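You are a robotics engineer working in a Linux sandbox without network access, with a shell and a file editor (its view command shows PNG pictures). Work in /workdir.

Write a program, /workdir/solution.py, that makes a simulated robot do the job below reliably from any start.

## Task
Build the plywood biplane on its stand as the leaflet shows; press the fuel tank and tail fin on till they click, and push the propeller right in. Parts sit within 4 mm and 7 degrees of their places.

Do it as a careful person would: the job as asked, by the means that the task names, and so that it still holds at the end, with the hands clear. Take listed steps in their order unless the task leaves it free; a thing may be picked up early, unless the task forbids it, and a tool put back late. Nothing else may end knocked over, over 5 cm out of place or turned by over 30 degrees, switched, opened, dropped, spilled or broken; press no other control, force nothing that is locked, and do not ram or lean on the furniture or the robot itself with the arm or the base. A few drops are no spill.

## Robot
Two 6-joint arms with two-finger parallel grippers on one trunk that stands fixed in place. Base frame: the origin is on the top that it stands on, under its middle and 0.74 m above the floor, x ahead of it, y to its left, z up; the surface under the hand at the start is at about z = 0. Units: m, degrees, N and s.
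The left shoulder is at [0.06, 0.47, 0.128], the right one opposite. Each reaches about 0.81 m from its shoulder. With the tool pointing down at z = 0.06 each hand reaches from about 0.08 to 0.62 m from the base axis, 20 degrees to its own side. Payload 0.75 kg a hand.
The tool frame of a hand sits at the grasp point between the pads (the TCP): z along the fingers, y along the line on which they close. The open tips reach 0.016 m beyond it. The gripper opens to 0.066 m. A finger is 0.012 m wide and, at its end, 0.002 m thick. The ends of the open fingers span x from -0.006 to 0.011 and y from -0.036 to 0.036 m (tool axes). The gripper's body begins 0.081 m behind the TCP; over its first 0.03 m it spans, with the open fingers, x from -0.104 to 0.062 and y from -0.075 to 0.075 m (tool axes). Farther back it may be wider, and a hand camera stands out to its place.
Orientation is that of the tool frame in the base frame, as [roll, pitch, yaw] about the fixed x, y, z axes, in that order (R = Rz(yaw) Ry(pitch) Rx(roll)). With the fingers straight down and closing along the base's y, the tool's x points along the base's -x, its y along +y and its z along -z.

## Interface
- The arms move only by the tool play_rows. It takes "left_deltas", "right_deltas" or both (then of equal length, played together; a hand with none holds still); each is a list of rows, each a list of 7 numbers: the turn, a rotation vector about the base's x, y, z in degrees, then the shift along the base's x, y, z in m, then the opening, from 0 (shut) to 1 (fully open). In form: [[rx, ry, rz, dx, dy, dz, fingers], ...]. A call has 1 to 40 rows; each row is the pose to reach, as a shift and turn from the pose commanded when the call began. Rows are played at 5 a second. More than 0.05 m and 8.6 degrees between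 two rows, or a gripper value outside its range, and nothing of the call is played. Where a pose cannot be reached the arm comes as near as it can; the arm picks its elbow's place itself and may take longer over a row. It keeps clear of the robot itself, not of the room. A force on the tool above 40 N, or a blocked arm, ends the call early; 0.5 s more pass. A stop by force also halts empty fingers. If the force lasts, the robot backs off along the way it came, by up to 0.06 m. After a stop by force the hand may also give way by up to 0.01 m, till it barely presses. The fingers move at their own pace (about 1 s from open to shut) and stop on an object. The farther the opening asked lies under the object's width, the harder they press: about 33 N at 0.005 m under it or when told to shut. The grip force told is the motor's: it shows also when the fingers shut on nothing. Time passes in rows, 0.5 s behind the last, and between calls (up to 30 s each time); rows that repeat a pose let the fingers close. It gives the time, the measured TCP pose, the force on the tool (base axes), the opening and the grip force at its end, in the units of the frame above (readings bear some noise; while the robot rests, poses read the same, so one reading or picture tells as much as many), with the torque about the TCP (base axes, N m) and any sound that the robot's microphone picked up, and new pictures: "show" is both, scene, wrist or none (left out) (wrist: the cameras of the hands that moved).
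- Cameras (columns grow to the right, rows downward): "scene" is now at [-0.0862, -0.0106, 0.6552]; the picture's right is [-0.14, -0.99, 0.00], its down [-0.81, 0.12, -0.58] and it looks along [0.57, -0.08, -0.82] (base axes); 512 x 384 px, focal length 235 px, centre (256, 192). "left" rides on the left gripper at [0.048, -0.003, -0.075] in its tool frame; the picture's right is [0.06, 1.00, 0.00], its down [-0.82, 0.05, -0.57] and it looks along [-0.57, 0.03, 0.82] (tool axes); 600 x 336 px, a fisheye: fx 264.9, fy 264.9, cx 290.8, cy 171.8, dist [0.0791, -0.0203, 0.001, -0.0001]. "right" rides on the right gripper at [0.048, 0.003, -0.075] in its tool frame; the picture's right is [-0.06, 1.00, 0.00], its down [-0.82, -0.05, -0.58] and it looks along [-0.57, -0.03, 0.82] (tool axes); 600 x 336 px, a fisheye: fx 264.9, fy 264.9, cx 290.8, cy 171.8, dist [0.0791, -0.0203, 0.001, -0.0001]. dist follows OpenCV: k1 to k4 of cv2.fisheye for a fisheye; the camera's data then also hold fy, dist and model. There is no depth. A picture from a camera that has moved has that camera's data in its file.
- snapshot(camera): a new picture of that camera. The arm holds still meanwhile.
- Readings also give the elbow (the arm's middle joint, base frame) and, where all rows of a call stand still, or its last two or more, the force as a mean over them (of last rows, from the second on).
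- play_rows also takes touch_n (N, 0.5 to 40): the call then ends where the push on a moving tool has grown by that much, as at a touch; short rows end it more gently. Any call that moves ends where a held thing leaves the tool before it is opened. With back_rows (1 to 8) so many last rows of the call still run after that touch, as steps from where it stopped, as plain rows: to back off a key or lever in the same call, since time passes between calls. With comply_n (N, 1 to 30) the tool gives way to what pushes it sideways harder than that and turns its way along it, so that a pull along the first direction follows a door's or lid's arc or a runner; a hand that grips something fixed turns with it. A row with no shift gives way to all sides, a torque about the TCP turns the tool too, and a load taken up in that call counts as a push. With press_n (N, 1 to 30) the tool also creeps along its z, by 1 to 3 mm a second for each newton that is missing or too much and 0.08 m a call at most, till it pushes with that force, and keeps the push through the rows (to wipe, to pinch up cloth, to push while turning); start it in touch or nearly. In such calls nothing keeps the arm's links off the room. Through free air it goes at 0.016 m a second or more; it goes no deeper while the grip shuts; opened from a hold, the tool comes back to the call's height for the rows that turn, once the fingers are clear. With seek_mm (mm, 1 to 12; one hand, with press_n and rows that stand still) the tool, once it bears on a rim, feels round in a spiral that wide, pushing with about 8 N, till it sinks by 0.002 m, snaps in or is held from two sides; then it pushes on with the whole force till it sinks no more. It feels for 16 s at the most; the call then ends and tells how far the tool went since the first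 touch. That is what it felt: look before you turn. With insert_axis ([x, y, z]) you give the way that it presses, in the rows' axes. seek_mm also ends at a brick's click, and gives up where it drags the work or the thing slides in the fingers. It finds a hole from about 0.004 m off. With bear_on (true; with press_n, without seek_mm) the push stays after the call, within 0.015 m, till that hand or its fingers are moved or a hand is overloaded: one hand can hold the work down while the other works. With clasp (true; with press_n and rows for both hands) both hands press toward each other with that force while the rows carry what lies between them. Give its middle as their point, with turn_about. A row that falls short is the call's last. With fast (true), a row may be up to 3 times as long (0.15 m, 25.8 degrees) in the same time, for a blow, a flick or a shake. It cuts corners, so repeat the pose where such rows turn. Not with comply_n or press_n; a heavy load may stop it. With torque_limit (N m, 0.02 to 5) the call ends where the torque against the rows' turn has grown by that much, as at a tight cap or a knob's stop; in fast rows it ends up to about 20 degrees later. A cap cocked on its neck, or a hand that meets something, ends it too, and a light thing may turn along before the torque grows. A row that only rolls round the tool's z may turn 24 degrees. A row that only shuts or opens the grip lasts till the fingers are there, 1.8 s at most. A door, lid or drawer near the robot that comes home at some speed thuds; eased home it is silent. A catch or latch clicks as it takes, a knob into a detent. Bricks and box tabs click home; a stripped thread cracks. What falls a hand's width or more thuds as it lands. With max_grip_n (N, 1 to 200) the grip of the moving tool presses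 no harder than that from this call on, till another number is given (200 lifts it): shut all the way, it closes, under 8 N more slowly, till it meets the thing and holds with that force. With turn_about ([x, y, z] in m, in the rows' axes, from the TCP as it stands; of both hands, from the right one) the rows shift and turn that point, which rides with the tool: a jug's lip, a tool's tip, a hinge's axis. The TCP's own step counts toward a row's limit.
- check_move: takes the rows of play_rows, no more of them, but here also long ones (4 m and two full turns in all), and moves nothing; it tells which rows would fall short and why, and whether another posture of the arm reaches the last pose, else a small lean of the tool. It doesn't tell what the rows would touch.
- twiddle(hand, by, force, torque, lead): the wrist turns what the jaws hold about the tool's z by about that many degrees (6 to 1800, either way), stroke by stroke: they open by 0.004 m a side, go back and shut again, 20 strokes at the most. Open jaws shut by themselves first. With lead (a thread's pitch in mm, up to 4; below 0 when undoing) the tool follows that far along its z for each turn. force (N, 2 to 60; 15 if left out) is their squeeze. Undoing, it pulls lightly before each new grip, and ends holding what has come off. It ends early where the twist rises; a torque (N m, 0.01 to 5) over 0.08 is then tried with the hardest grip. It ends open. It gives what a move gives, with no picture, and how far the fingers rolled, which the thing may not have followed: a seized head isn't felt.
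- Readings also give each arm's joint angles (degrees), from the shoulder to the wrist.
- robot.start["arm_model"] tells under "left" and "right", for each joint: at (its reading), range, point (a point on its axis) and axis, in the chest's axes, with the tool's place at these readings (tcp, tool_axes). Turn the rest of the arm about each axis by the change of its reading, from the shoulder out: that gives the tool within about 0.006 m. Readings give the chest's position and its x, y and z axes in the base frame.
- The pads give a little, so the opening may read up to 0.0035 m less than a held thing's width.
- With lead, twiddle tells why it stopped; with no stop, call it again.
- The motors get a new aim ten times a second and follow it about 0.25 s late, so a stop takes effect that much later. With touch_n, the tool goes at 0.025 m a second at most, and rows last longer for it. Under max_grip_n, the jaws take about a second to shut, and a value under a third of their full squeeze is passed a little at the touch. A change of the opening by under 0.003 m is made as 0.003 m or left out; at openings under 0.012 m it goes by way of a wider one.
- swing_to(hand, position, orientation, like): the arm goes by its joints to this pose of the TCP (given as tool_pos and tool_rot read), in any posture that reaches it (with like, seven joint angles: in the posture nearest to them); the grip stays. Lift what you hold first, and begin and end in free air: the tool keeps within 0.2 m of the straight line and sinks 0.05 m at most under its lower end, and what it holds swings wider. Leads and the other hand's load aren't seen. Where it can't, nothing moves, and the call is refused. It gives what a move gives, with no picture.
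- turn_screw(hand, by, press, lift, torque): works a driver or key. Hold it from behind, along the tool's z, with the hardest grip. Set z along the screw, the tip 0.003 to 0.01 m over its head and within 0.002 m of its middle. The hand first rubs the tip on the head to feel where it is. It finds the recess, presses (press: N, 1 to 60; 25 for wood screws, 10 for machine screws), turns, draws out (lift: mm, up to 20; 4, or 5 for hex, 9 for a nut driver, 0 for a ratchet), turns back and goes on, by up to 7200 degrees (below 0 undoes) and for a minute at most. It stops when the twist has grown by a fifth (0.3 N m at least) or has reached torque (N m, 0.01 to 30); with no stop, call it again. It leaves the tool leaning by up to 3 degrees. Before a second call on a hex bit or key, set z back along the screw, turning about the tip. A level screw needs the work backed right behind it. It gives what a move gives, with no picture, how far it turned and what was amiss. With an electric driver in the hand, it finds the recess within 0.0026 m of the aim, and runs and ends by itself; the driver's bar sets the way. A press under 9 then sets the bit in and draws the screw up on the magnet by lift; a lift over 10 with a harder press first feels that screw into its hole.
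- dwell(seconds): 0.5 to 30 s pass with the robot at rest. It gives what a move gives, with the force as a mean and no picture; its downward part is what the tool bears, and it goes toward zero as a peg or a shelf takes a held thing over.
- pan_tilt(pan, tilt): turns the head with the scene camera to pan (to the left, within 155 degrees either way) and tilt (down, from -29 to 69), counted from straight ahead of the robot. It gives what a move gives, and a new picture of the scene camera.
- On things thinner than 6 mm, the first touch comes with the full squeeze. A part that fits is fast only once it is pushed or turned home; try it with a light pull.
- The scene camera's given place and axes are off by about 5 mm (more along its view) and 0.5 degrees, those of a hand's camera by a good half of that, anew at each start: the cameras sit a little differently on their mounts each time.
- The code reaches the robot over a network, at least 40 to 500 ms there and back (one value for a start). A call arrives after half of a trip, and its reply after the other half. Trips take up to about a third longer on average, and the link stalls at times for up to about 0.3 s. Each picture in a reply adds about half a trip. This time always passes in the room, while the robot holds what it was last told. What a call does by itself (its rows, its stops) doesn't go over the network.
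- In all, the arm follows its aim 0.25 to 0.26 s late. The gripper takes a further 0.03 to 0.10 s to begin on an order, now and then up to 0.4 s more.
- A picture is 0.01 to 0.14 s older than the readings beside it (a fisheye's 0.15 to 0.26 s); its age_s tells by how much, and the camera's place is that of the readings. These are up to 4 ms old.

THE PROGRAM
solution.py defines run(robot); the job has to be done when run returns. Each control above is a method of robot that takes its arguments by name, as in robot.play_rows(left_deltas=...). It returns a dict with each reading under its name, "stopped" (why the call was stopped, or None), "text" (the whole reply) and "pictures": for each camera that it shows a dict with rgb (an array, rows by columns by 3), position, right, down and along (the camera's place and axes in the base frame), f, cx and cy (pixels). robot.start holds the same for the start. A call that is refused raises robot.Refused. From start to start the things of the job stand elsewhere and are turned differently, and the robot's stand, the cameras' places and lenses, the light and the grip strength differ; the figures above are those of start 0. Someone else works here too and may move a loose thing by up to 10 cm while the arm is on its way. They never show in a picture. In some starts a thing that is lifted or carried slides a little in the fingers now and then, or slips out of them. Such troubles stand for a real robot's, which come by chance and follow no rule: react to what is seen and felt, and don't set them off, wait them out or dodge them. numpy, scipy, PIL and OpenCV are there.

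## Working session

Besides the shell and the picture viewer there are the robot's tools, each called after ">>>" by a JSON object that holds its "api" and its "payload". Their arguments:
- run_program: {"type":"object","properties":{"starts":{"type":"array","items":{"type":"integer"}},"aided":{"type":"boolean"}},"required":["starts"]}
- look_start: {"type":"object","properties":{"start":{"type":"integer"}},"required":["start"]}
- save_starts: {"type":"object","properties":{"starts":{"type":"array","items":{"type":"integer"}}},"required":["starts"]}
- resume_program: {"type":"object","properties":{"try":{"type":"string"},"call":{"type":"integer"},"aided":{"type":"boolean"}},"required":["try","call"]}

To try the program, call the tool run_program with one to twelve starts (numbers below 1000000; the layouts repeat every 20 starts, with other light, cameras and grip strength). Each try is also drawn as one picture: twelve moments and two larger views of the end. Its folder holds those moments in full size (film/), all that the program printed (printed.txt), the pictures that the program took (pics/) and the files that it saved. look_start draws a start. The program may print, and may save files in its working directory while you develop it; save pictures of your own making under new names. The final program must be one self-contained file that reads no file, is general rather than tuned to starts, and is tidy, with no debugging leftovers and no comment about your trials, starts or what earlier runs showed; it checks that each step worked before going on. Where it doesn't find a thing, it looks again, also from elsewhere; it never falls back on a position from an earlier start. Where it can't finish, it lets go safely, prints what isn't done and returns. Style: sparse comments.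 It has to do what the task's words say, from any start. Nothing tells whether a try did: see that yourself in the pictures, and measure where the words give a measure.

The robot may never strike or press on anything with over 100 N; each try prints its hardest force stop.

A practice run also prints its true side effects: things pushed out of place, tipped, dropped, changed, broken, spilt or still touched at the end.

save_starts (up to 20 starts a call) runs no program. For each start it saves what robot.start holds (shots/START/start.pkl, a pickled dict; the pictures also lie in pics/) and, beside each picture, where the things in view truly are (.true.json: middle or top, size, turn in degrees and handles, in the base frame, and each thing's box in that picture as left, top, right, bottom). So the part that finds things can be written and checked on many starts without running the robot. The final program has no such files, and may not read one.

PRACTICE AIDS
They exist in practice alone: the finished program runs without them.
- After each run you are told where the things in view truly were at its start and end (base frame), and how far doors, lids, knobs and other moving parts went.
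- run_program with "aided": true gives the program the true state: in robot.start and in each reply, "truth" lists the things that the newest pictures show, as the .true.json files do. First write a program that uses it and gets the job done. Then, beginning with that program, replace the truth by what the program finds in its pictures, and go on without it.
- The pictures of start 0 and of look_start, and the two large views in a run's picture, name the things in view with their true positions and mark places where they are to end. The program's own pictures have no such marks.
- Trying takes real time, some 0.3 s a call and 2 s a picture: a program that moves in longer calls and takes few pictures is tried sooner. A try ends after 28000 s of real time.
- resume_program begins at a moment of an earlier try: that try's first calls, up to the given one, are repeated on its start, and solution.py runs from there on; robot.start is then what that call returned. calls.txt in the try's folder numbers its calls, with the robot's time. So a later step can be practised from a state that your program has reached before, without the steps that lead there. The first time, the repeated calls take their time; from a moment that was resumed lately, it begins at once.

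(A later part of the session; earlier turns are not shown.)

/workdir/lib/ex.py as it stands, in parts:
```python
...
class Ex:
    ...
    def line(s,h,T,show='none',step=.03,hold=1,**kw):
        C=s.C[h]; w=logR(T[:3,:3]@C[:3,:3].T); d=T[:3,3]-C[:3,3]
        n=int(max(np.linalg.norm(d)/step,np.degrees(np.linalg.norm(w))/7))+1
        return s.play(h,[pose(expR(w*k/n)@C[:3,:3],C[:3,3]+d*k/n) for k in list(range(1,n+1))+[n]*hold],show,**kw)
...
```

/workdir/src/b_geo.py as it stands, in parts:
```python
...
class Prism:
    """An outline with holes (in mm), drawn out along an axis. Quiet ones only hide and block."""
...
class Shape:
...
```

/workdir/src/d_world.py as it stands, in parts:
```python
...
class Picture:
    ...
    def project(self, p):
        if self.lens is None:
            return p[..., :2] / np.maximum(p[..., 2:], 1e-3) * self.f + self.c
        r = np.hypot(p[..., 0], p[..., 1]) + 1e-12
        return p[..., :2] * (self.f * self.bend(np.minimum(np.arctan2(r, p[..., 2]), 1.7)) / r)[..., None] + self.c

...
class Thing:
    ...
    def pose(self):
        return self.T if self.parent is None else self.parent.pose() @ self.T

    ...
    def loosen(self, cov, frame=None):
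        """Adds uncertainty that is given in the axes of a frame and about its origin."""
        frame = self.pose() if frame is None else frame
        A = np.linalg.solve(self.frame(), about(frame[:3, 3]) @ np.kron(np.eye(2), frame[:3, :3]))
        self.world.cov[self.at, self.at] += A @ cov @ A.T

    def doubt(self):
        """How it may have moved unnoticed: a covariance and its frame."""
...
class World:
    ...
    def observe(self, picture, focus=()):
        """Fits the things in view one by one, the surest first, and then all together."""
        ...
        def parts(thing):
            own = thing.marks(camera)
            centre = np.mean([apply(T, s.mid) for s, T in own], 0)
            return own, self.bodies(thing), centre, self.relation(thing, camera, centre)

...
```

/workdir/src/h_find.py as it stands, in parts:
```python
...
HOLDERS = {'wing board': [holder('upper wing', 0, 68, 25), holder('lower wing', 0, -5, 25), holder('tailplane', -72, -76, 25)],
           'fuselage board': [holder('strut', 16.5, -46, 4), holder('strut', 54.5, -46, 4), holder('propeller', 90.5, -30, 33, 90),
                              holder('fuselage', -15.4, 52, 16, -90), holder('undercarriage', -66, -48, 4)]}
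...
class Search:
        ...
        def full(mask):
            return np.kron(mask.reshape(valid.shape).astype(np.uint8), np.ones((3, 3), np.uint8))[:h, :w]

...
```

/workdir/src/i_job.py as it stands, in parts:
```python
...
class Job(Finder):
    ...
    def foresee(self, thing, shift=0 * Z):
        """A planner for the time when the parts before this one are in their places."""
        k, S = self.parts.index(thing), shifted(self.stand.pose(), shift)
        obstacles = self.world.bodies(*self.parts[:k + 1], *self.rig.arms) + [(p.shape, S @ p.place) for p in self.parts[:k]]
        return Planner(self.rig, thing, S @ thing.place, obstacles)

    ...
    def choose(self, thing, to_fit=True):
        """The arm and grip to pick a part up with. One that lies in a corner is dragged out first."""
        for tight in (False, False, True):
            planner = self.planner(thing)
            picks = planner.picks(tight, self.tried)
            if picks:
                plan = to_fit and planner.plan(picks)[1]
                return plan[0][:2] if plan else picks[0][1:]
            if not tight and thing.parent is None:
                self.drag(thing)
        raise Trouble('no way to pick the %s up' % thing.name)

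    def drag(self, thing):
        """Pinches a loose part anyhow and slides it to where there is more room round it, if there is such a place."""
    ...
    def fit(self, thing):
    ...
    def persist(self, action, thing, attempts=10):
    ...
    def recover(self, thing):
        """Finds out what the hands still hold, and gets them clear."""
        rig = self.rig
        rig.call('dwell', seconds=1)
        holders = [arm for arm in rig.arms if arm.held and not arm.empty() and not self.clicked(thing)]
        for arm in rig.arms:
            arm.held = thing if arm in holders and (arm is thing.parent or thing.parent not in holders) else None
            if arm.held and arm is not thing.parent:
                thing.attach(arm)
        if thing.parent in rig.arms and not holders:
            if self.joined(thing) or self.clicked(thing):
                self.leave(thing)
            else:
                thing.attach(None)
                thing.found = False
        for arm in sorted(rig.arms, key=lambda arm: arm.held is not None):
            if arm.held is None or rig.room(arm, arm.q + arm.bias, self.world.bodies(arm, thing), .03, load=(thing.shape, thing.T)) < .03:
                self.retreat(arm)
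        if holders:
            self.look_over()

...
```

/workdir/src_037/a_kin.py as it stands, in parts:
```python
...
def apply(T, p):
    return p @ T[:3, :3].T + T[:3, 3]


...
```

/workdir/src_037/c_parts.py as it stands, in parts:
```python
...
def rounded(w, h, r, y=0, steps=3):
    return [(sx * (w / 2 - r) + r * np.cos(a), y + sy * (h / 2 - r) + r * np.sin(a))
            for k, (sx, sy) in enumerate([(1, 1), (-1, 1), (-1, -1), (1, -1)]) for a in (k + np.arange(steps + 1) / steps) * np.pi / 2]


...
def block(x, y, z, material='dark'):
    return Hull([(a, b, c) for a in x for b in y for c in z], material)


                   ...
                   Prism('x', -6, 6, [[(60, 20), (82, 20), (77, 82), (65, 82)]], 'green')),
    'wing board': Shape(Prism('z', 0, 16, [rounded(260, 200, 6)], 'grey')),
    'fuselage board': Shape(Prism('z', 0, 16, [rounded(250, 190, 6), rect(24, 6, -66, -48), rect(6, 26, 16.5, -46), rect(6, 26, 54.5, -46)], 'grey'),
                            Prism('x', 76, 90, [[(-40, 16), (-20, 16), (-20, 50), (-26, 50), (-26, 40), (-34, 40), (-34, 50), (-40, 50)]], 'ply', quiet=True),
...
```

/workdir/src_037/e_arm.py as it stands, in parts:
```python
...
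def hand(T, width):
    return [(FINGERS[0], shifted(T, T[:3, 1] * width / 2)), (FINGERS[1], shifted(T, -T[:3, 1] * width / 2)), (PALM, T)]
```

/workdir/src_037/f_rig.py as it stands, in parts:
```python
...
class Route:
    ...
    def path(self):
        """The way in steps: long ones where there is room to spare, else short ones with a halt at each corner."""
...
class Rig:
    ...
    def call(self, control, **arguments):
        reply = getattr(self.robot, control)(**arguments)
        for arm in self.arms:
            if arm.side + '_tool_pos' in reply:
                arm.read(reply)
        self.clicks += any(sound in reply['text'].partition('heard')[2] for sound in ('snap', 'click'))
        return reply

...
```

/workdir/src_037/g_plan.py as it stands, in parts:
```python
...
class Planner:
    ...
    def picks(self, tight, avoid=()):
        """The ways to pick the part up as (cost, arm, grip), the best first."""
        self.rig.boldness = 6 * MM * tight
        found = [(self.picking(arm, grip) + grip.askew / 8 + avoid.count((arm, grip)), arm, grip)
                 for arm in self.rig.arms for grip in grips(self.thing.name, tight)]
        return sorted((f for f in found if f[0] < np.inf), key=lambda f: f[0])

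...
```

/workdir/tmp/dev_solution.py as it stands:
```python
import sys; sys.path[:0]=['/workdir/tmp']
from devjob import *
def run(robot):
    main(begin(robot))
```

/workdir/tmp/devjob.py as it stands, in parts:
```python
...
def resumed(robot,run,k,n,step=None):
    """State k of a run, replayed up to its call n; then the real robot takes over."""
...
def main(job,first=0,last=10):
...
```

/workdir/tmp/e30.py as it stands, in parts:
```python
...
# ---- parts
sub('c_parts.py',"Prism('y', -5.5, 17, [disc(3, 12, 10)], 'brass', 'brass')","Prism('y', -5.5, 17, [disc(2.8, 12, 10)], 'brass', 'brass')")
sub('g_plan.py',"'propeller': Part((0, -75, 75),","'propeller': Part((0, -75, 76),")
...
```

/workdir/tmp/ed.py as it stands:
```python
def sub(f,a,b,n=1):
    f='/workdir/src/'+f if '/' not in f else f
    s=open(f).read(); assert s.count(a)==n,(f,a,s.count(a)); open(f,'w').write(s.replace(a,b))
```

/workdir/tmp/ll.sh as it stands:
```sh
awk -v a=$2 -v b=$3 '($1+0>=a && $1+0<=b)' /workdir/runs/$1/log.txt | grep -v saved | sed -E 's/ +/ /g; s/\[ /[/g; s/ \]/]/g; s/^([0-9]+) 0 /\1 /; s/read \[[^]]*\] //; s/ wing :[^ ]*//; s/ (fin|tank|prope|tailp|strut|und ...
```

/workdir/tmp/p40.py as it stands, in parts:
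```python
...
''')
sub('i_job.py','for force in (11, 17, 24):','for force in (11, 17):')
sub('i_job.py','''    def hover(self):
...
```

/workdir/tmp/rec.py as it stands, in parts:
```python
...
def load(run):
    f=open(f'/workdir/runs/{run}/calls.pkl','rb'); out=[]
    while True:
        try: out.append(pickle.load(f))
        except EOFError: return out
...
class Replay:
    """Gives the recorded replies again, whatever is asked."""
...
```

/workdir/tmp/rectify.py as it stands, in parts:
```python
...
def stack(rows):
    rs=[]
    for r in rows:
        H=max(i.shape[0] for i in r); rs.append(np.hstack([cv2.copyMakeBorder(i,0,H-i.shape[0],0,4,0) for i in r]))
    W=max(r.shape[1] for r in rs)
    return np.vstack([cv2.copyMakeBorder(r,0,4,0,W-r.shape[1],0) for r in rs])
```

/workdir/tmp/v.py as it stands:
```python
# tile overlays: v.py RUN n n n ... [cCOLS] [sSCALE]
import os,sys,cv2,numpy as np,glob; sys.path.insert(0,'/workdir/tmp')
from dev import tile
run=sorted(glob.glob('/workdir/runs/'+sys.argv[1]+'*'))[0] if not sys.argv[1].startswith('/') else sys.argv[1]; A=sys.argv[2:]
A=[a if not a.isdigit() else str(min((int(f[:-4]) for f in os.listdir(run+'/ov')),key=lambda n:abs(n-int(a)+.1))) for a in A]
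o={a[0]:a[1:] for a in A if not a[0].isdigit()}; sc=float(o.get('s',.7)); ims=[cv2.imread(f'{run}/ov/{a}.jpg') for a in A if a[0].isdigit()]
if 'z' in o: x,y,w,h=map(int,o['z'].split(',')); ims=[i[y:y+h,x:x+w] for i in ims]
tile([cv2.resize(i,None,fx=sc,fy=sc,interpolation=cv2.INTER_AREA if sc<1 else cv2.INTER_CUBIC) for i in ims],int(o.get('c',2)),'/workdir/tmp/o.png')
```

View /workdir/tmp/o.png

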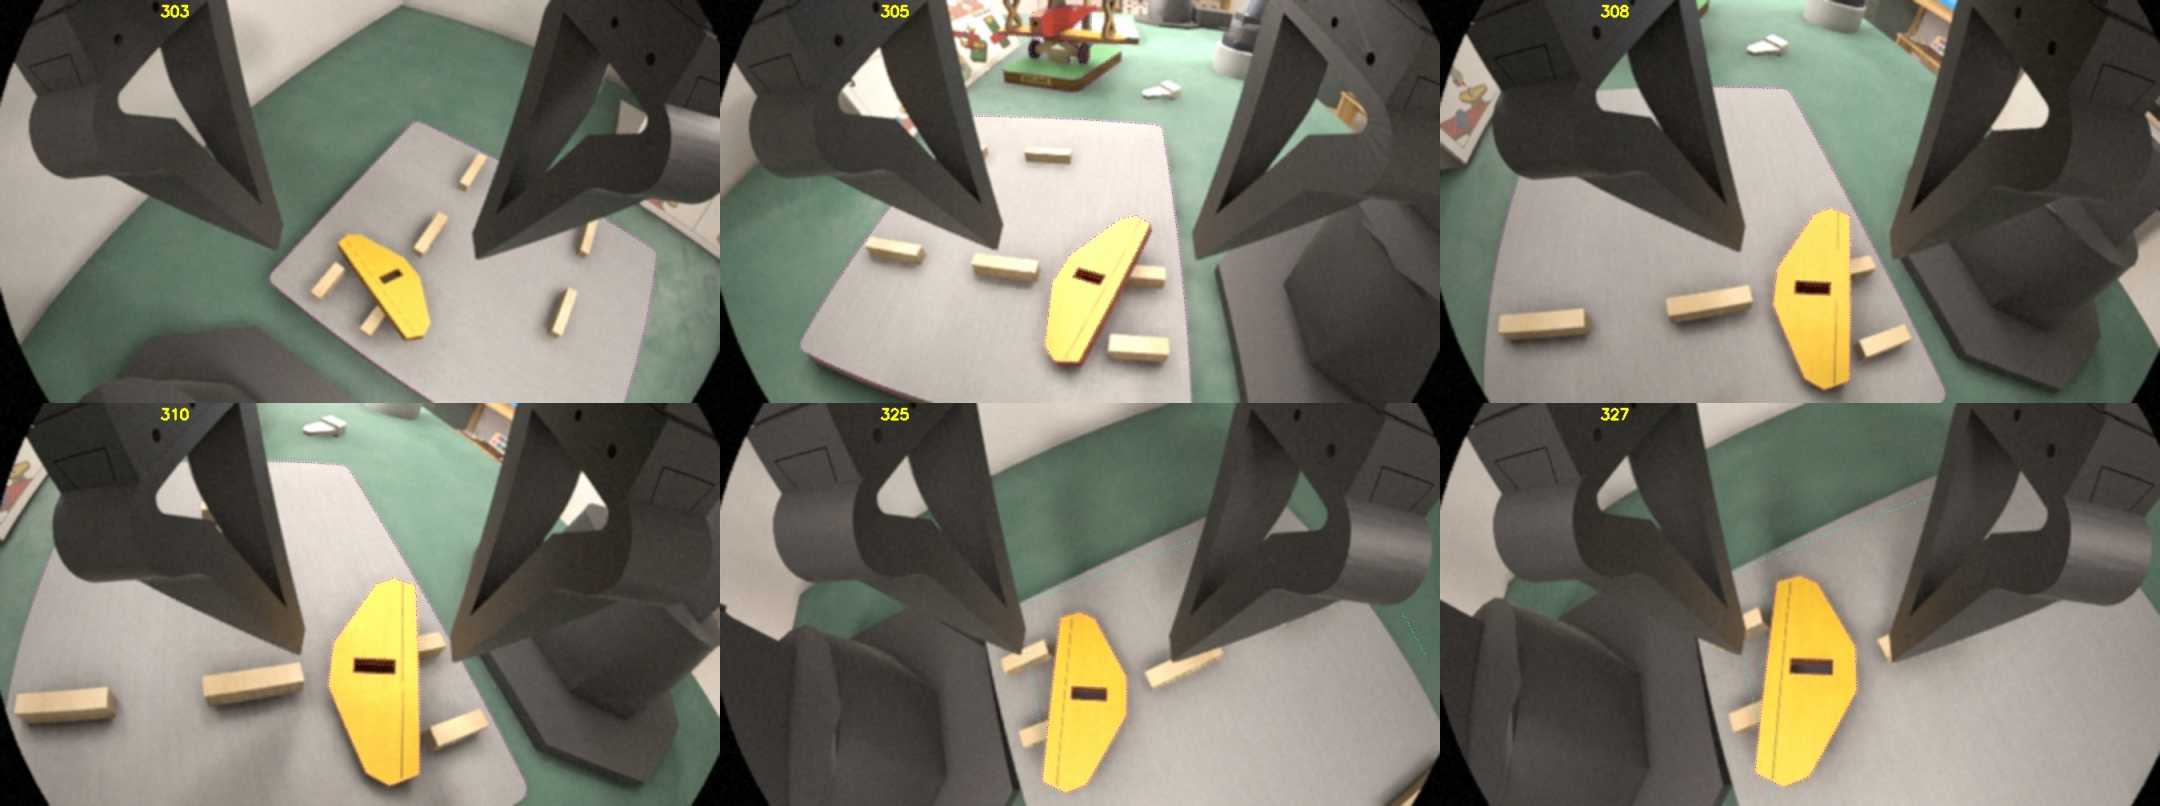

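```bash
cd /workdir; cat tmp/devjob.py | cut -c1-220; cat tmp/t45.py
```

```text
import sys,os,traceback,time,pickle; sys.path[:0]=['/workdir/src','/workdir/tmp']
from dev import *
import i_job
from i_job import *
from rec import *
LOG=open('log.txt','w',buffering=1); os.makedirs('ov',exist_ok=True)
ST={'n0':0,'rec':None,'cpu':0}
def say(*a):
    r=ST['rec']; print('%d'%(ST['n0']+r.n),'%.0f'%getattr(r,'last',r.start).get('t',0),*a,file=LOG)
def wrap(cls,name,after=None,before=None):
    f=getattr(cls,name)
    def g(*a,**k):
        if before: before(*a,**k)
        r=f(*a,**k)
        if after: after(r,*a,**k)
        return r
    setattr(cls,name,g)
def overlay(pic,rig,focus):
    t=time.process_time(); n=ST['n0']+ST['rec'].n
    im=draw(pic,rig.world,1.5,things=[t for t in rig.world.things if t.fit is not None or t in focus])
    cv2.putText(im,str(n),(200,20),0,.6,(0,255,255),2); cv2.imwrite('ov/%d.jpg'%n,im); ST['cpu']+=time.process_time()-t
    say('  look',' '.join('%s%s:%.2f/%d'%('*'*(t in focus),t.name[:5],t.fit.support,t.fit.count) for t in rig.world.things if t.fit is not None and (t.fit.count or t in focus)))
wrap(Rig,'look',lambda r,rig,arm,*focus:overlay(r,rig,focus))
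wrap(Rig,'look_round',lambda r,rig,*a:overlay(r,rig,()))
def called(r,rig,control,**k):
    e=extra(r) if control!='snapshot' else ''
    if r.get('stopped') or 'heard' in e or 'reach' in e or 'click' in e: say('  !!',control,e[:300])
wrap(Rig,'call',called)
wrap(Finder,'identify',lambda r,s,t,*a,**k:say(' identify',t.name,r,(t.centre()*1e3).round(0),t.pose()[2,:3].round(2)))
wrap(Planner,'plan',lambda r,s,*a:say(' plan',s.thing.name,'%.1f'%r[0],'bold'*(s.rig.boldness>0),[(a.side,round(g.width*1e3),(apply(g.T,PAD)*1e3).round().tolist(),g.T[:3,2].round(1).tolist()) for a,g,_ in r[1] or []]))
wrap(Job,'take',lambda r,s,arm,t,g:say(' took',t.name,'w %.1f'%(arm.width*1e3),(between(g.T,inv(t.T))*[1e3,1e3,1e3,57,57,57]).round(1)))
def fl(r,s,*a):
    M=inv(s.job.goal(s.thing)@tilted(s.part,s.corner,s.stage[3]))@s.thing.pose()
    say('   stage',s.stage.round(1),'read',s.read.round(1),'seen',r.round(1),'rot',(rotvec(M[:3,:3])/DEG).round(1),'S',(s.job.stand.pose()[:2,3]*1e3).round(1))
wrap(Fitting,'look',fl,lambda s,*a:setattr(s,'read',s.place()))
def err(job,t): 
    M=inv(job.stand.pose()@t.place)@t.pose(); return np.r_[(apply(M,t.shape.mid)-t.shape.mid)*1e3,rotvec(M[:3,:3])/DEG].round(1)
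def save(job,tag):
    rob=job.rig.robot; job.rig.robot=None; n=ST['n0']+ST['rec'].n
    pickle.dump((n,job),open('state_%s.pkl'%tag,'wb')); job.rig.robot=rob; say('saved',tag,'call',ST['rec'].n)
def begin(robot,state=None):
    ST['rec']=robot=Rec(robot)
    if state is None: return Job(robot)
    ST['n0'],job=pickle.load(open('/workdir/runs/'+state,'rb')); job.rig.robot=robot
    for t in job.world.things: t.shape=SHAPES.get(t.name)
    job.rig.__dict__.setdefault('rng',np.random.default_rng(0)); job.rig.__dict__.setdefault('clicks',0); job.rig.__dict__.setdefault('boldness',0); job.__dict__.setdefault('tried',[])
    for t in job.parts: t.__dict__.setdefault('clicks',0); t.__dict__.setdefault('stuck',False)
    _,job.lower_wing,job.fuselage,*job.struts,job.upper_wing,job.tank,_,job.fin,job.propeller=job.parts; job.attempt=0
    job.propeller.place=PARTS['propeller'].place.copy(); job.rig.wall=max(job.rig.wall,.565)
    for a in job.rig.arms:
        a.adrift=True; a.command=a.tool; a.joints=list(robot.start[a.side+'_joint angles'])
    for t in job.done:
        if t.parent is not job.bearer(t): t.attach(job.bearer(t))
    return job
def auto(robot,*states):
    def far(s):
        job=pickle.load(open('/workdir/runs/'+s,'rb'))[1]; return sum(norm(a.tool[:3,3]-robot.start[a.side+'_tool_pos']) for a in job.rig.arms)
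    return begin(robot,min(states,key=far))
def resumed(robot,run,k,n,step=None):
    """State k of a run, replayed up to its call n; then the real robot takes over."""
    R=Replay(run); job=begin(R,'%s/state_%s.pkl'%(run,k)); R.n=ST['n0']; R.C=R.C[:n+1]; F={}
    wrap(Fitting,'__init__',lambda r,s,*a:F.update(f=s))
    cmd={}
    wrap(Rig,'play',lambda r,rig,arm,*a,**k:cmd.update({arm:arm.command}))
    try: (step or (lambda j:j.fit(j.parts[k])))(job)
    except End: pass
    ST['n0']=n; ST['rec']=job.rig.robot=Rec(robot); return job,F.get('f')
def side_view(rig,b,point,azs,dists=(.16,.19,.22),elevs=(10,20,30)):
    obst=rig.world.bodies(b); C=[]
    for az,roll,up,elev,dist in itertools.product(azs,(0,180),(-15,0,15),elevs,dists):
        d=rz(az*DEG)@ry(elev*DEG)@X; d2=rz(az*DEG)@ry((elev+up)*DEG)@X; right=unit(np.cross(d2,Z)); R=np.c_[right,np.cross(d2,right),d2]@rz(roll*DEG)
        Tt=pose(R,point-d*dist)@inv(b.camera.T); q=ik(b.side,Tt)
        if reachable(q) and rig.room(b,q,obst,.03,partner=rig.other(b).q)>.014: C.append((.2*abs(q[3])+.2*abs(q[5])+abs(up)*.01+elev*.03+dist*20,(az,elev,dist),Tt))
    c=min(C,key=lambda c:c[0]); rig.travel(b,c[2]); return c[1]
def tru(job,names=('lower wing','fuselage','wing strut','upper wing')):
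    T=ST['rec'].truth or []
    return ' '.join('%s z%s t%d'%(t['name'][:3],[round(z*1e3) for z in t['foot_top_z']],t['tilt']) for n in names for t in T if t['name']==n)
def errs(job,P): return ' '.join('%s%s'%(p.name[:2],err(job,p)[[0,2,4,5]]) for p in P)
def named(cls,name):
    wrap(cls,name,before=lambda s,*a,**k:say(' >',name,*[getattr(x,'name',x) for x in a]))
for n in('recover','put_down','press','search','look_over','move_aside','drag','centre_tail','reseat'): named(Job,n)
wrap(Fitting,'withdraw',lambda r,s:say(' > withdraw',s.thing.name,'' if r else 'STUCK'))
wrap(Job,'audit',lambda r,s,t:say(' audit' if t in s.done else ' > AUDIT FAILED',t.name,err(s,t)))
wrap(Finder,'inspect',lambda r,s,t,*a,**k:t is s.stand and len(s.done)==10 and say('  offsets',' '.join('%s%s'%(p.name[:2],(s.offset(p)*1e3).round(1)) for p in s.done[4:])))
wrap(Job,'misfit',lambda r,s,t:ST.update(mis=r))
wrap(Finder,'inspect',lambda r,s,t,*a,**k:t.name in PARTS and t.parent is s.bearer(t) and say('   misfit',t.name,(np.array(s.misfit(t))*[1e3,1e3,57,57]).round(1)))
_T=Trouble.__init__
def _ti(s,*a): Exception.__init__(s,*a); ST['rec'] and say(' TROUBLE',*a)
Trouble.__init__=_ti
wrap(Job,'fit',lambda r,s,t:(say('DONE',t.name,err(s,t),'clicks',s.rig.clicks),save(s,len(s.done))))
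def stop(r,s,t):
    if ST['last']<10 and len(s.done)>=ST['last']: raise End
wrap(Job,'fit',stop); ST['last']=10
def main(job,first=0,last=10):
    i_job.print=lambda *a:isinstance(a[0],Trouble) or say(' TROUBLE other',traceback.format_exc()[-700:])
    try:
        if not job.done and not ST['n0']: job.persist(lambda _:job.survey(),job.parts[0],3); ST['S0']=job.stand.pose(); save(job,0)
        ST["last"]=last; job.build()
    except End: pass
    except Exception: say(traceback.format_exc()); print(traceback.format_exc()[-200:])
    job.wind_up()
    say('END',len(job.done),' '.join('%s%s'%(p.name[:2],err(job,p)[:3]) for p in job.done))
    say('cpu',time.process_time(),ST['cpu']); print('done',len(job.done))
# replays a run from state k and pickles the job at each failed route
import sys,os,pickle; sys.path[:0]=['/workdir/src','/workdir/tmp']
from i_job import *
from rec import *
run,k=sys.argv[1],int(sys.argv[2])
R=Replay(run); n0,job=pickle.load(open(f'/workdir/runs/{run}/state_{k}.pkl','rb')); job.rig.robot=R; R.n=n0
for t in job.world.things: t.shape=SHAPES.get(t.name)
f=Rig.route; cnt=[0]
def route(rig,arm,goal):
    try: return f(rig,arm,goal)
    except Trouble:
        rig.robot=None; pickle.dump((job,arm.side,goal),open(f'/workdir/tmp/cases/route_{run}_{R.n}.pkl','wb')); rig.robot=R; print('failed at',R.n); cnt[0]+=1
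        if cnt[0]>2: raise End
        raise
Rig.route=route
try:
    if k in(4,5):
        job.venture(job.level,job.fuselage)
        for s in job.struts[:k-3]: job.persist(job.audit,s)
    job.done=list(job.done); 
    t=job.parts[k]
    if t is job.upper_wing: job.make_room(0)
    t.clicks=job.rig.clicks; job.persist(job.fit,t)
except End as e: print('end',e,R.n)
```

```bash
cd /workdir; export OMP_NUM_THREADS=1; cat > tmp/t48.py <<'E'
# rectified views of the wing board at the height of its rests
import sys,os,pickle; sys.path[:0]=['/workdir/src_037','/workdir/tmp']
from i_job import *
from rec import *
run,k=sys.argv[1],int(sys.argv[2]); want=set(map(int,sys.argv[3:]))
R=Replay(run); n0,job=pickle.load(open(f'/workdir/runs/{run}/state_{k}.pkl','rb')); job.rig.robot=R; R.n=n0
for t in job.world.things: t.shape=SHAPES.get(t.name)
f=Rig.look; out=[]
def look(rig,arm,*focus):
    p=f(rig,arm,*focus); b=job.furniture['wing board']
    if R.n in want:
        if not b.seen: job.world.observe(p,(b,))
        print(R.n,b.seen,b.fit.support,b.fit.count,(inv(b.pose())@arm.camera.pose())[:3,3].round(3)); out.append((R.n,p,inv(arm.camera.pose())@b.pose()))
    if R.n>=max(want): raise End
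    return p
Rig.look=look
try:
    t=job.parts[k]; t.clicks=job.rig.clicks; job.persist(job.fit,t)
except End as e: pass
ims=[]
for n,p,M in out:
    xs,ys=np.arange(-130,130,.25),np.arange(100,-100,-.25); g=np.stack([*np.meshgrid(xs,ys),np.full((len(ys),len(xs)),25.)],-1)*MM
    uv=p.project(apply(M,g)).astype(np.float32); im=np.uint8(cv2.remap(p.image,uv[...,0],uv[...,1],cv2.INTER_CUBIC).clip(0,255))[...,::-1].copy()
    for x in range(-120,130,20): cv2.line(im,((x+130)*4,0),((x+130)*4,800),(255,0,0),1); cv2.putText(im,str(x),((x+130)*4+2,12),0,.4,(255,0,0),1)
    for y in range(-80,100,20): cv2.line(im,(0,(100-y)*4),(1040,(100-y)*4),(255,0,0),1); cv2.putText(im,str(y),(2,(100-y)*4-2),0,.4,(255,0,0),1)
    ims.append(im)
cv2.imwrite('/workdir/tmp/o.png',np.hstack(ims))
E
python3 tmp/t48.py 038_start182 7 303 305
```

```text
a move ended early: stopped in row 6 (left hand): the held thing left the tool; the commanded pose is now the measured one
303 True 0.9946332133205339 151 [-0.025 -0.118  0.223]
305 True 0.9972576350351807 157 [-0.151 -0.06   0.156]
```

View /workdir/tmp/o.png

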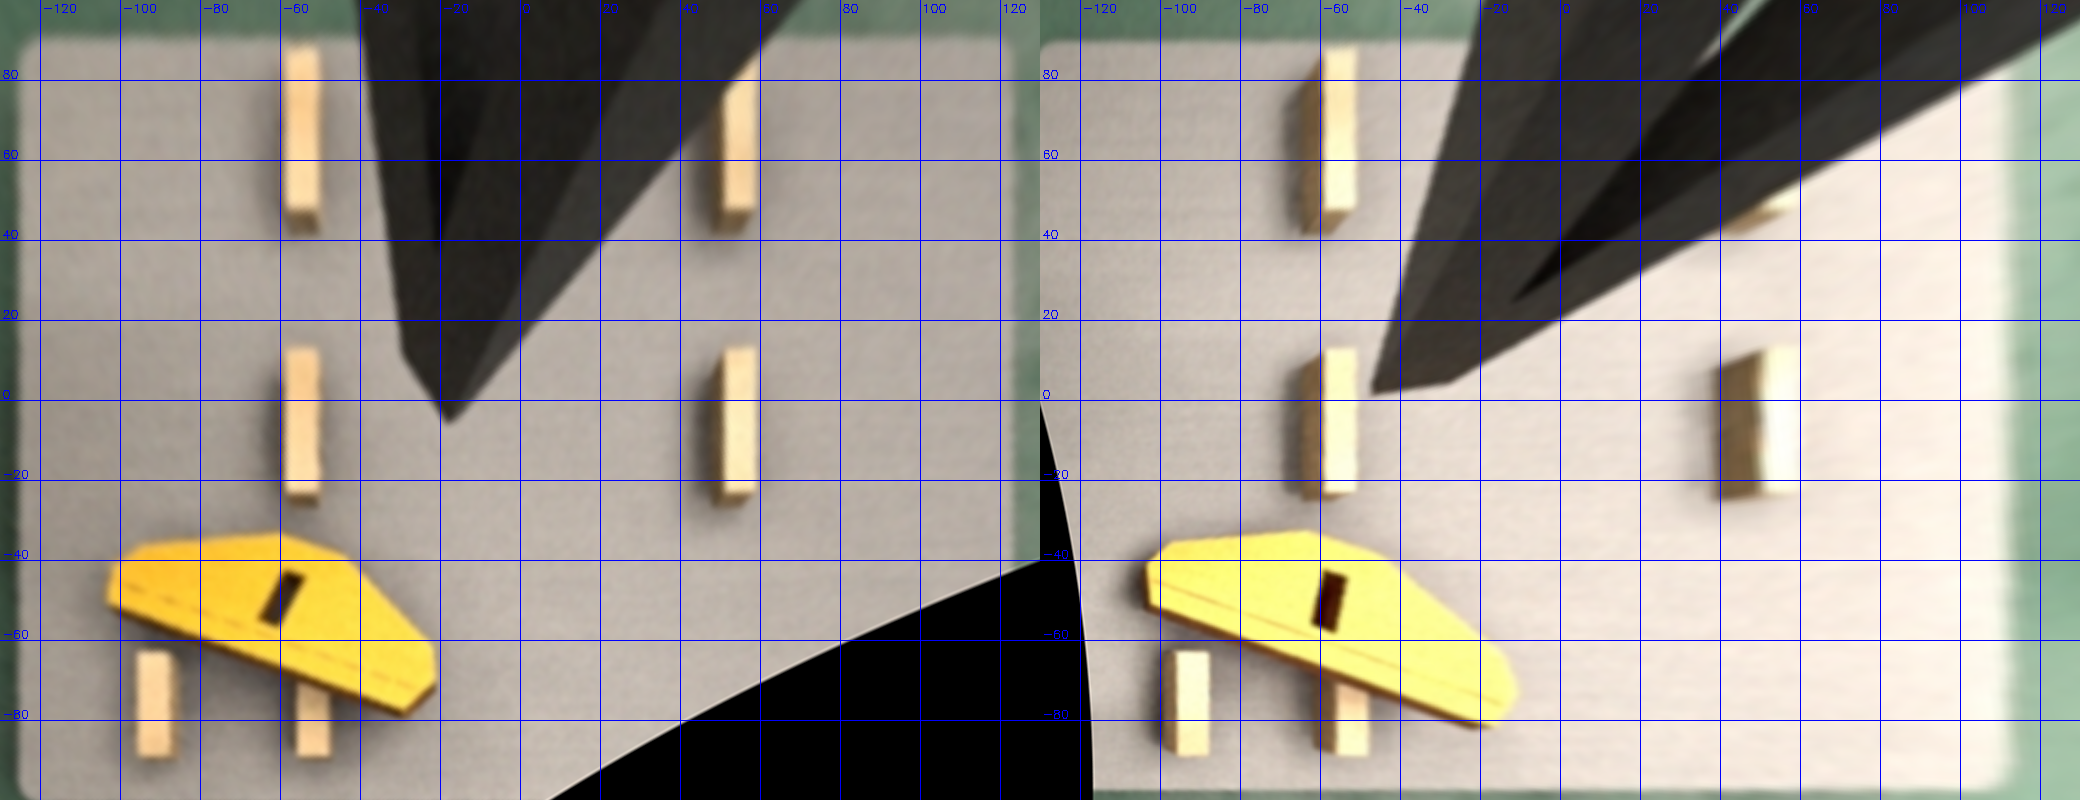

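```bash
cd /workdir/tmp; export OMP_NUM_THREADS=1; python3 - <<'E'
from ed import sub
sub('c_parts.py',"""    'wing board': Shape(Prism('z', 0, 16, [rounded(260, 200, 6)], 'grey')),
""","""    'wing board': Shape(Prism('z', 0, 16, [rounded(260, 200, 6)], 'grey'),
                        *[block((x - 4, x + 4), y, (16, 25), 'ply')
                          for xs, y in (((-55, 55), (48, 88)), ((-55, 55), (-23, 13)), ((-92, -52), (-89, -63))) for x in xs]),
""")
sub('i_job.py',"""        rig.call('dwell', seconds=1)
""","""        rig.call('dwell', seconds=1)
        for name in HOLDERS:
            self.furniture[name].loosen(*self.furniture[name].doubt())
""")
sub('i_job.py',"""One that lies in a corner is dragged out first.\"\"\"
        for tight in (False, False, True):""","""One that lies in a corner, or is missed again and again, is dragged out first.\"\"\"
        if thing.parent is None and self.attempt % 4 == 3:
            self.drag(thing)
        for tight in (False, False, True):""")
E
cd ..; grep -n "def doubt" -A8 src/d_world.py; sed -n 294,302p runs/038_start182/calls.txt; cat > solution.py <<'E'
import sys; sys.path[:0]=['/workdir/tmp']
from devjob import *
def run(robot):
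    job,_=resumed(robot,'038_start182',7,298,lambda j:j.persist(j.fit,j.parts[7]))
    main(job)
E
cat tmp/rec.py | head -50
```

```text
231:    def doubt(self):
232-        """How it may have moved unnoticed: a covariance and its frame."""
233-        if self.parent is None:
234-            loose = self.shape.radius < .1 or self.name.endswith('wing')
235-            return spread(np.array([3, 3, 1 if loose else .01]), np.array([2, 2, 4] if loose else [.02, .02, 1.5])), pose(p=self.pose()[:3, 3])
236-        if self.parent.shape is None:
237-            return spread(np.array([1.5, .5, 1.5]), np.array([1.5, 4, 1.5])), self.parent.pose() @ pose(p=PAD)
238-        return spread(1.5, 2), self.pose()
239-
294 668.9 s play_rows
295 669.2 s snapshot
296 672.0 s play_rows
297 673.7 s dwell
298 674.9 s swing_to
299 679.4 s play_rows
300 680.6 s pan_tilt
301 684.2 s play_rows
302 686.9 s play_rows
import pickle, time, atexit
class Rec:
    """Records all calls and replies (dev only)."""
    def __init__(s,robot): s.r=robot; s.start=robot.start; s.Refused=robot.Refused; s.f=open('calls.pkl','wb'); pickle.dump(('start',{},robot.start),s.f); s.n=0; s.last=robot.start; s.truth=robot.start.get('truth')
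    def __getattr__(s,k):
        def f(**kw):
            r=getattr(s.r,k)(**kw); s.n+=1; s.last=r; pickle.dump((k,kw,r),s.f); s.f.flush()
            if r.get('truth'): s.truth=r['truth']
            return r
        return f
def load(run):
    f=open(f'/workdir/runs/{run}/calls.pkl','rb'); out=[]
    while True:
        try: out.append(pickle.load(f))
        except EOFError: return out
def extra(r): return ' | '.join(l for l in r['text'].split('\n') if not l.startswith(('left_','right_','chest','head','t:','left joints','right joints')))
class End(BaseException): pass
class Replay:
    """Gives the recorded replies again, whatever is asked."""
    class Refused(Exception): pass
    def __init__(s,run): s.C=load(run); s.start=s.C[0][2]; s.n=0
    def __getattr__(s,k):
        def f(**kw):
            s.n+=1
            if s.n>=len(s.C) or s.C[s.n][0]!=k: raise End('call %d %s'%(s.n,k))
            return s.C[s.n][2]
        return f
```

>>> {"api": "resume_program", "payload": {"try": "038_start182", "call": 298}}

```text
start 182: the program ran to its end; ended at 1105 s after 171 calls; force stops 0; side effects: none; picture: runs/039_start182/film.png
truly, at the start (base frame, m): biplane stand middle [0.299, 0.051, 0.041], turned 159.0 degrees; undercarriage middle [0.118, -0.034, 0.036], turned -122.0 degrees; lower wing middle [0.281, 0.391, 0.028], turned -93.0 degrees; fuselage middle [0.322, -0.239, 0.051], turned -178.0 degrees; wing strut middle [0.225, -0.273, 0.036], turned -88.0 degrees; wing strut middle [0.226, -0.311, 0.036], turned -88.0 degrees; upper wing middle [0.354, 0.388, 0.028], turned -93.0 degrees; tailplane middle [0.213, 0.467, 0.028], turned -93.0 degrees; propeller middle [0.243, -0.347, 0.043], turned 2.0 degrees; fuel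 tank middle [0.168, 0.298, 0.015], turned -94.0 degrees; tail fin middle [0.166, 0.157, 0.006], turned 32.0 degrees; fuselage parts board middle [0.27, -0.255, 0.025], turned -88.0 degrees; biplane leaflet middle [0.524, 0.098, 0.133], turned -93.0 degrees; wing parts board middle [0.286, 0.391, 0.013], turned -93.0 degrees
truly, at the end (base frame, m): biplane stand middle [0.296, 0.051, 0.041], turned 161.0 degrees; undercarriage middle [0.304, 0.076, 0.043], turned 161.0 degrees; lower wing middle [0.304, 0.076, 0.063], turned -20.0 degrees; fuselage middle [0.295, 0.049, 0.101], turned 161.0 degrees; wing strut middle [0.231, 0.103, 0.092], turned -20.0 degrees; wing strut middle [0.377, 0.049, 0.092], turned -20.0 degrees; upper wing middle [0.304, 0.075, 0.121], turned -20.0 degrees; tailplane middle [0.273, -0.016, 0.095], turned -19.0 degrees; propeller middle [0.321, 0.122, 0.086], turned 160.0 degrees; fuel tank middle [0.304, 0.076, 0.131], turned -19.0 degrees; tail fin middle [0.272, -0.018, 0.12], turned 161.0 degrees; wing parts board middle [0.286, 0.391, 0.013], turned -93.0 degrees; fuselage parts board middle [0.271, -0.256, 0.025], turned -88.0 degrees; biplane leaflet middle [0.524, 0.098, 0.133], turned -93.0 degrees
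done 10
```

```bash
cd /workdir; W=170 bash tmp/ll.sh 039_start182 298 375 | grep -v 'look \|stage'; python3 tmp/v.py 039_start182 305 308 310 316 322 330 c3 s0.7
```

```text
302 > look_over
306 > look_over
308 708 > search tailplane
311 look
311 identify tailplane True [243. 450. 25.] [-0.13 0.25 0.96]
313 > drag tailplane
313 > drag tailplane
313 plan tailplane 3.9 bold [('left', 34, [0.0, 0.0, 5.0], [0.0, -0.1, -1.0])]
322 741 took tailplane w 32.9 [-0.3 -0.3 -3.1 -1.6 -0. -0.2]
324 plan tailplane 2.4 bold [('left', 34, [-1.0, -0.0, 2.0], [0.0, -0.1, -1.0])]
345 DONE tailplane [-4.3 -0.1 0.5 0.2 -0.3 1.9] clicks 1
348 plan fin 5.0 [('left', 28, [0.0, -1.0, 8.0], [-0.7, 0.0, -0.7])]
357 823 took fin w 27.4 [-0.9 0. 1.5 0. -0. -0.2]
359 plan fin 2.6 [('left', 28, [-1.0, -1.0, 9.0], [-0.7, -0.0, -0.7])]
```

View /workdir/tmp/o.png

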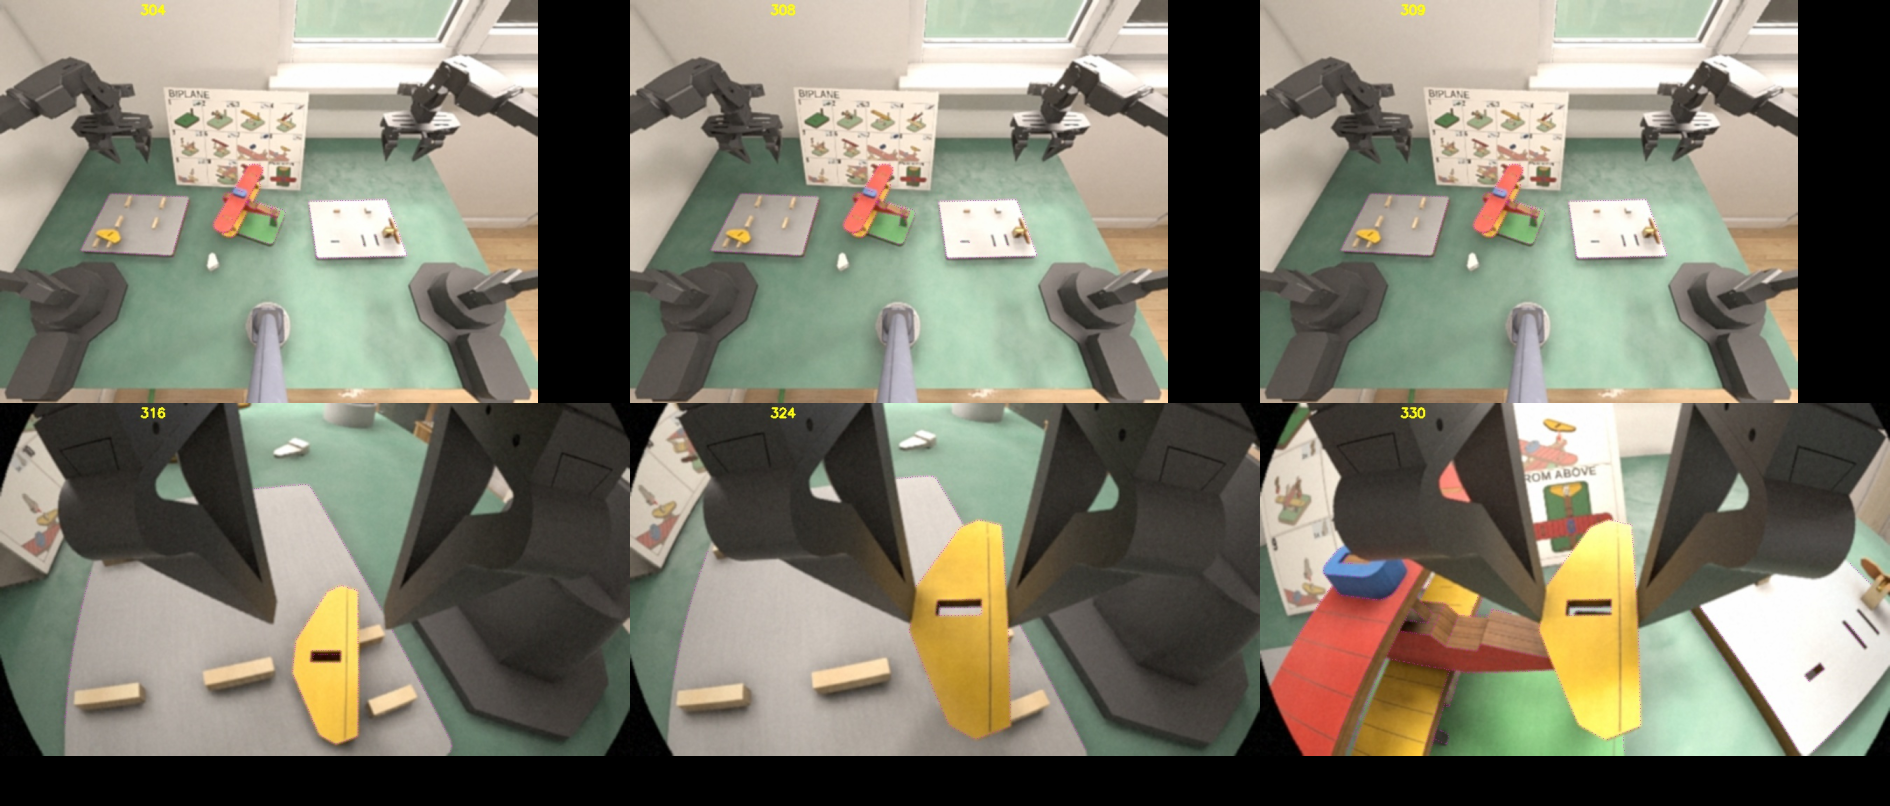

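```bash
cd /workdir; export OMP_NUM_THREADS=1; cat > tmp/t49.py <<'E'
# pick costs for the parts on the wing board, from the surveyed states
import sys,glob,pickle; sys.path[:0]=[sys.argv[1],'/workdir/tmp']
from i_job import *
for f in sorted(glob.glob('/workdir/runs/03[78]_*/state_0.pkl')):
    n,job=pickle.load(open(f,'rb'))
    for t in job.world.things: t.shape=SHAPES.get(t.name)
    out=[]
    for k in (1,5,6,7,8):
        t=job.parts[k]
        if not t.found: out.append('   -   '); continue
        p=job.foresee(t).picks(False); out.append('%4.1f/%-3d'%(p[0][0] if p else 99,len(p)))
    print(f.split('/')[3],*out,flush=True)
E
(python3 tmp/t49.py /workdir/src_037 > tmp/a.txt &  python3 tmp/t49.py /workdir/src > tmp/b.txt; wait); paste tmp/a.txt tmp/b.txt | cut -c5-57,71-
```

```text
start160  0.0/208  0.0/193  0.0/71   0.8/6    0.0/16   0.0/208  0.0/193  0.0/70   0.8/6    0.0/16 
start161  0.0/194  0.6/70   0.4/46   0.1/22   0.5/16   0.0/194  0.6/70   0.4/46   0.1/22   0.5/16 
start163  0.0/196  0.0/191  1.5/2    0.2/14   1.1/4    0.0/196  0.0/191 99.0/0    0.2/14   1.1/4  
start166  0.0/190  0.0/183  1.2/4    0.0/22  99.0/0    0.0/190  0.0/183  1.2/4    0.0/22  99.0/0  
start169  0.0/138  0.0/189  0.4/60   0.0/4    0.6/8    0.0/138  0.0/189  0.4/60   0.0/4    0.6/8  
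start172  0.0/193  0.0/192  1.1/16   0.1/22   0.6/12   0.0/193  0.0/192  1.1/16   0.1/22   0.6/12 
start174  0.0/187  0.0/183  0.4/56   0.0/20   0.5/7    0.0/187  0.0/183  0.4/56   0.0/20   0.5/7  
start175  0.0/209  0.0/207  0.0/74   0.1/8    1.6/2    0.0/209  0.0/207  0.0/72   0.1/8    1.6/2  
start177  0.0/194  0.0/192  1.3/6    0.1/22   0.6/4    0.0/194  0.0/192 99.0/0    0.1/22   0.6/4  
start179  0.0/58   0.0/165  1.4/9    0.1/4    1.1/7    0.0/58   0.0/165  1.4/9    0.1/4    1.1/7  
start180  0.0/208  0.0/194  0.4/74   0.7/6    0.0/19   0.0/208  0.0/194  0.4/72   0.7/6    0.0/19 
start189  0.0/132  0.0/189  0.3/60   0.1/4    0.6/8    0.0/132  0.0/189  0.3/60   0.1/4    0.6/8  
start181  0.0/193  0.0/189  0.4/46   0.1/22   0.6/16   0.0/193  0.0/189  0.4/46   0.1/22   0.6/16 
start182  0.0/194  0.0/189  0.1/41  99.0/0    1.2/7    0.0/194  0.0/189  0.1/41  99.0/0    1.2/7  
start184  0.0/224  0.0/213  0.4/66   0.0/17   0.5/7    0.0/224  0.0/213  0.4/66   0.0/17   0.5/7  
start185  0.0/191  0.0/186  0.4/102  0.0/24   0.6/4    0.0/191  0.0/186  0.4/102  0.0/24   0.6/4  
start186  0.0/190  0.0/183  1.0/4    0.0/22  99.0/0    0.0/190  0.0/183  1.0/4    0.0/22  99.0/0  
start187  0.0/193  0.0/192  0.5/50   0.1/24   0.5/12   0.0/193  0.0/192  0.5/44   0.1/24   0.5/12 
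start188  0.0/190  0.0/192  0.6/4    0.0/22   0.9/11   0.0/190  0.0/192  0.6/4    0.0/22   0.9/11 
start190  0.0/224  0.0/207  1.0/28   0.0/30   0.4/6    0.0/224  0.0/207  1.0/28   0.0/30   0.4/6  
start191  0.0/209  0.0/195  1.3/12   0.2/6    0.5/11   0.0/209  0.0/195  1.3/12   0.2/6    0.5/11 
start193  0.0/199  0.0/186  0.4/96   0.1/6   99.0/0    0.0/199  0.0/186  0.4/96   0.1/6   99.0/0  
start196  0.0/193  0.0/192  0.3/64   0.4/8    1.8/1    0.0/193  0.0/192  0.3/64   0.4/8    1.8/1  
start198  0.0/193  0.0/192  1.2/5    0.1/24   1.6/1    0.0/193  0.0/192  1.2/5    0.1/24   1.6/1  
```

```bash
cd /workdir; export OMP_NUM_THREADS=1; cat > tmp/t50.py <<'E'
import sys,glob,pickle; sys.path[:0]=['/workdir/src','/workdir/tmp']
from i_job import *
for r in ('037_start163','037_start177'):
    n,job=pickle.load(open(f'/workdir/runs/{r}/state_0.pkl','rb'))
    t=job.tank; b=job.furniture['wing board']; old=b.shape; P=job.foresee(t).picks(False)
    for x in job.world.things: x.shape=SHAPES.get(x.name)
    for c,a,g in P:
        T=t.pose()@g.T; print(r,a.side,round(c,1),T[:3,2].round(2),[[round(gap([h],[(s,b.pose())],.02)*1e3,1) for h in hand(T,g.opening)] for s in(old,b.shape)])
    print('tight',[(round(c,1),(t.pose()@g.T)[:3,2].round(1)) for c,a,g in job.foresee(t).picks(True)[:3]])
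E
python3 tmp/t50.py;  W=170 bash tmp/ll.sh 037_start163 245 285 | grep -v 'look \|stage'
```

```text
037_start163 left 1.5 [-0.39  0.32 -0.86] [[np.float64(-1.0), np.float64(8.1), np.float64(6.1)], [np.float64(-1.0), np.float64(8.1), np.float64(-2.0)]]
037_start163 left 1.5 [-0.39  0.32 -0.86] [[np.float64(1.8), np.float64(10.6), np.float64(10.3)], [np.float64(1.8), np.float64(10.6), np.float64(1.6)]]
tight [(np.float64(1.1), array([-0.2,  0.2, -1. ])), (np.float64(1.1), array([-0.2,  0.2, -1. ])), (np.float64(2.1), array([-0.1,  0.3, -1. ]))]
037_start177 left 1.3 [-0.48  0.14 -0.86] [[np.float64(3.9), np.float64(12.6), np.float64(9.6)], [np.float64(3.9), np.float64(12.6), np.float64(0.7)]]
037_start177 left 1.3 [-0.48  0.14 -0.86] [[np.float64(1.4), np.float64(10.2), np.float64(5.4)], [np.float64(1.4), np.float64(10.2), np.float64(-2.7)]]
037_start177 left 1.3 [-0.48  0.14 -0.86] [[np.float64(8.9), np.float64(17.7), np.float64(9.7)], [np.float64(8.9), np.float64(17.7), np.float64(0.9)]]
037_start177 left 1.3 [-0.48  0.14 -0.86] [[np.float64(5.8), np.float64(14.9), np.float64(5.5)], [np.float64(5.8), np.float64(14.9), np.float64(-2.4)]]
037_start177 left 1.4 [-0.48  0.14 -0.86] [[np.float64(13.2), 20.0, np.float64(9.8)], [np.float64(13.2), 20.0, np.float64(0.9)]]
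037_start177 left 1.4 [-0.48  0.14 -0.86] [[np.float64(10.7), np.float64(19.5), np.float64(5.6)], [np.float64(10.7), np.float64(19.5), np.float64(-2.3)]]
tight [(np.float64(1.3), array([-0.3,  0.1, -1. ])), (np.float64(1.3), array([-0.3,  0.1, -1. ])), (np.float64(1.4), array([-0.3,  0.1, -1. ]))]
248 DONE upper wing [0.4 0.1 0.5 -0. 0. -0.9] clicks 0
251 misfit strut [0. -0.2 0.7 0.1]
251 audit strut [-0.1 -1.3 -0.7 -1. -0.1 -1.2]
251 audit strut [0.4 1.7 -0.2 0.1 0.4 -1.3]
253 > drag tank
268 identify tank True [123. 298. 7.] [0.01 -0.02 1.]
271 plan tank 2.2 [('left', 20, [0.0, 0.0, 9.0], [0.0, 0.3, -1.0])]
280 608 took tank w 18.9 [0. -1.3 -2.2 -0.1 0. 0.1]
282 plan tank 2.2 [('left', 20, [0.0, -2.0, 6.0], [0.0, 0.3, -1.0])]
```

```bash
cd /workdir; export OMP_NUM_THREADS=1; cp tmp/dev_solution.py solution.py; python3 tmp/fake.py 7 2>&1 | tail -1; rm -rf src_040; cp -r src src_040
```

```text
done 10
```

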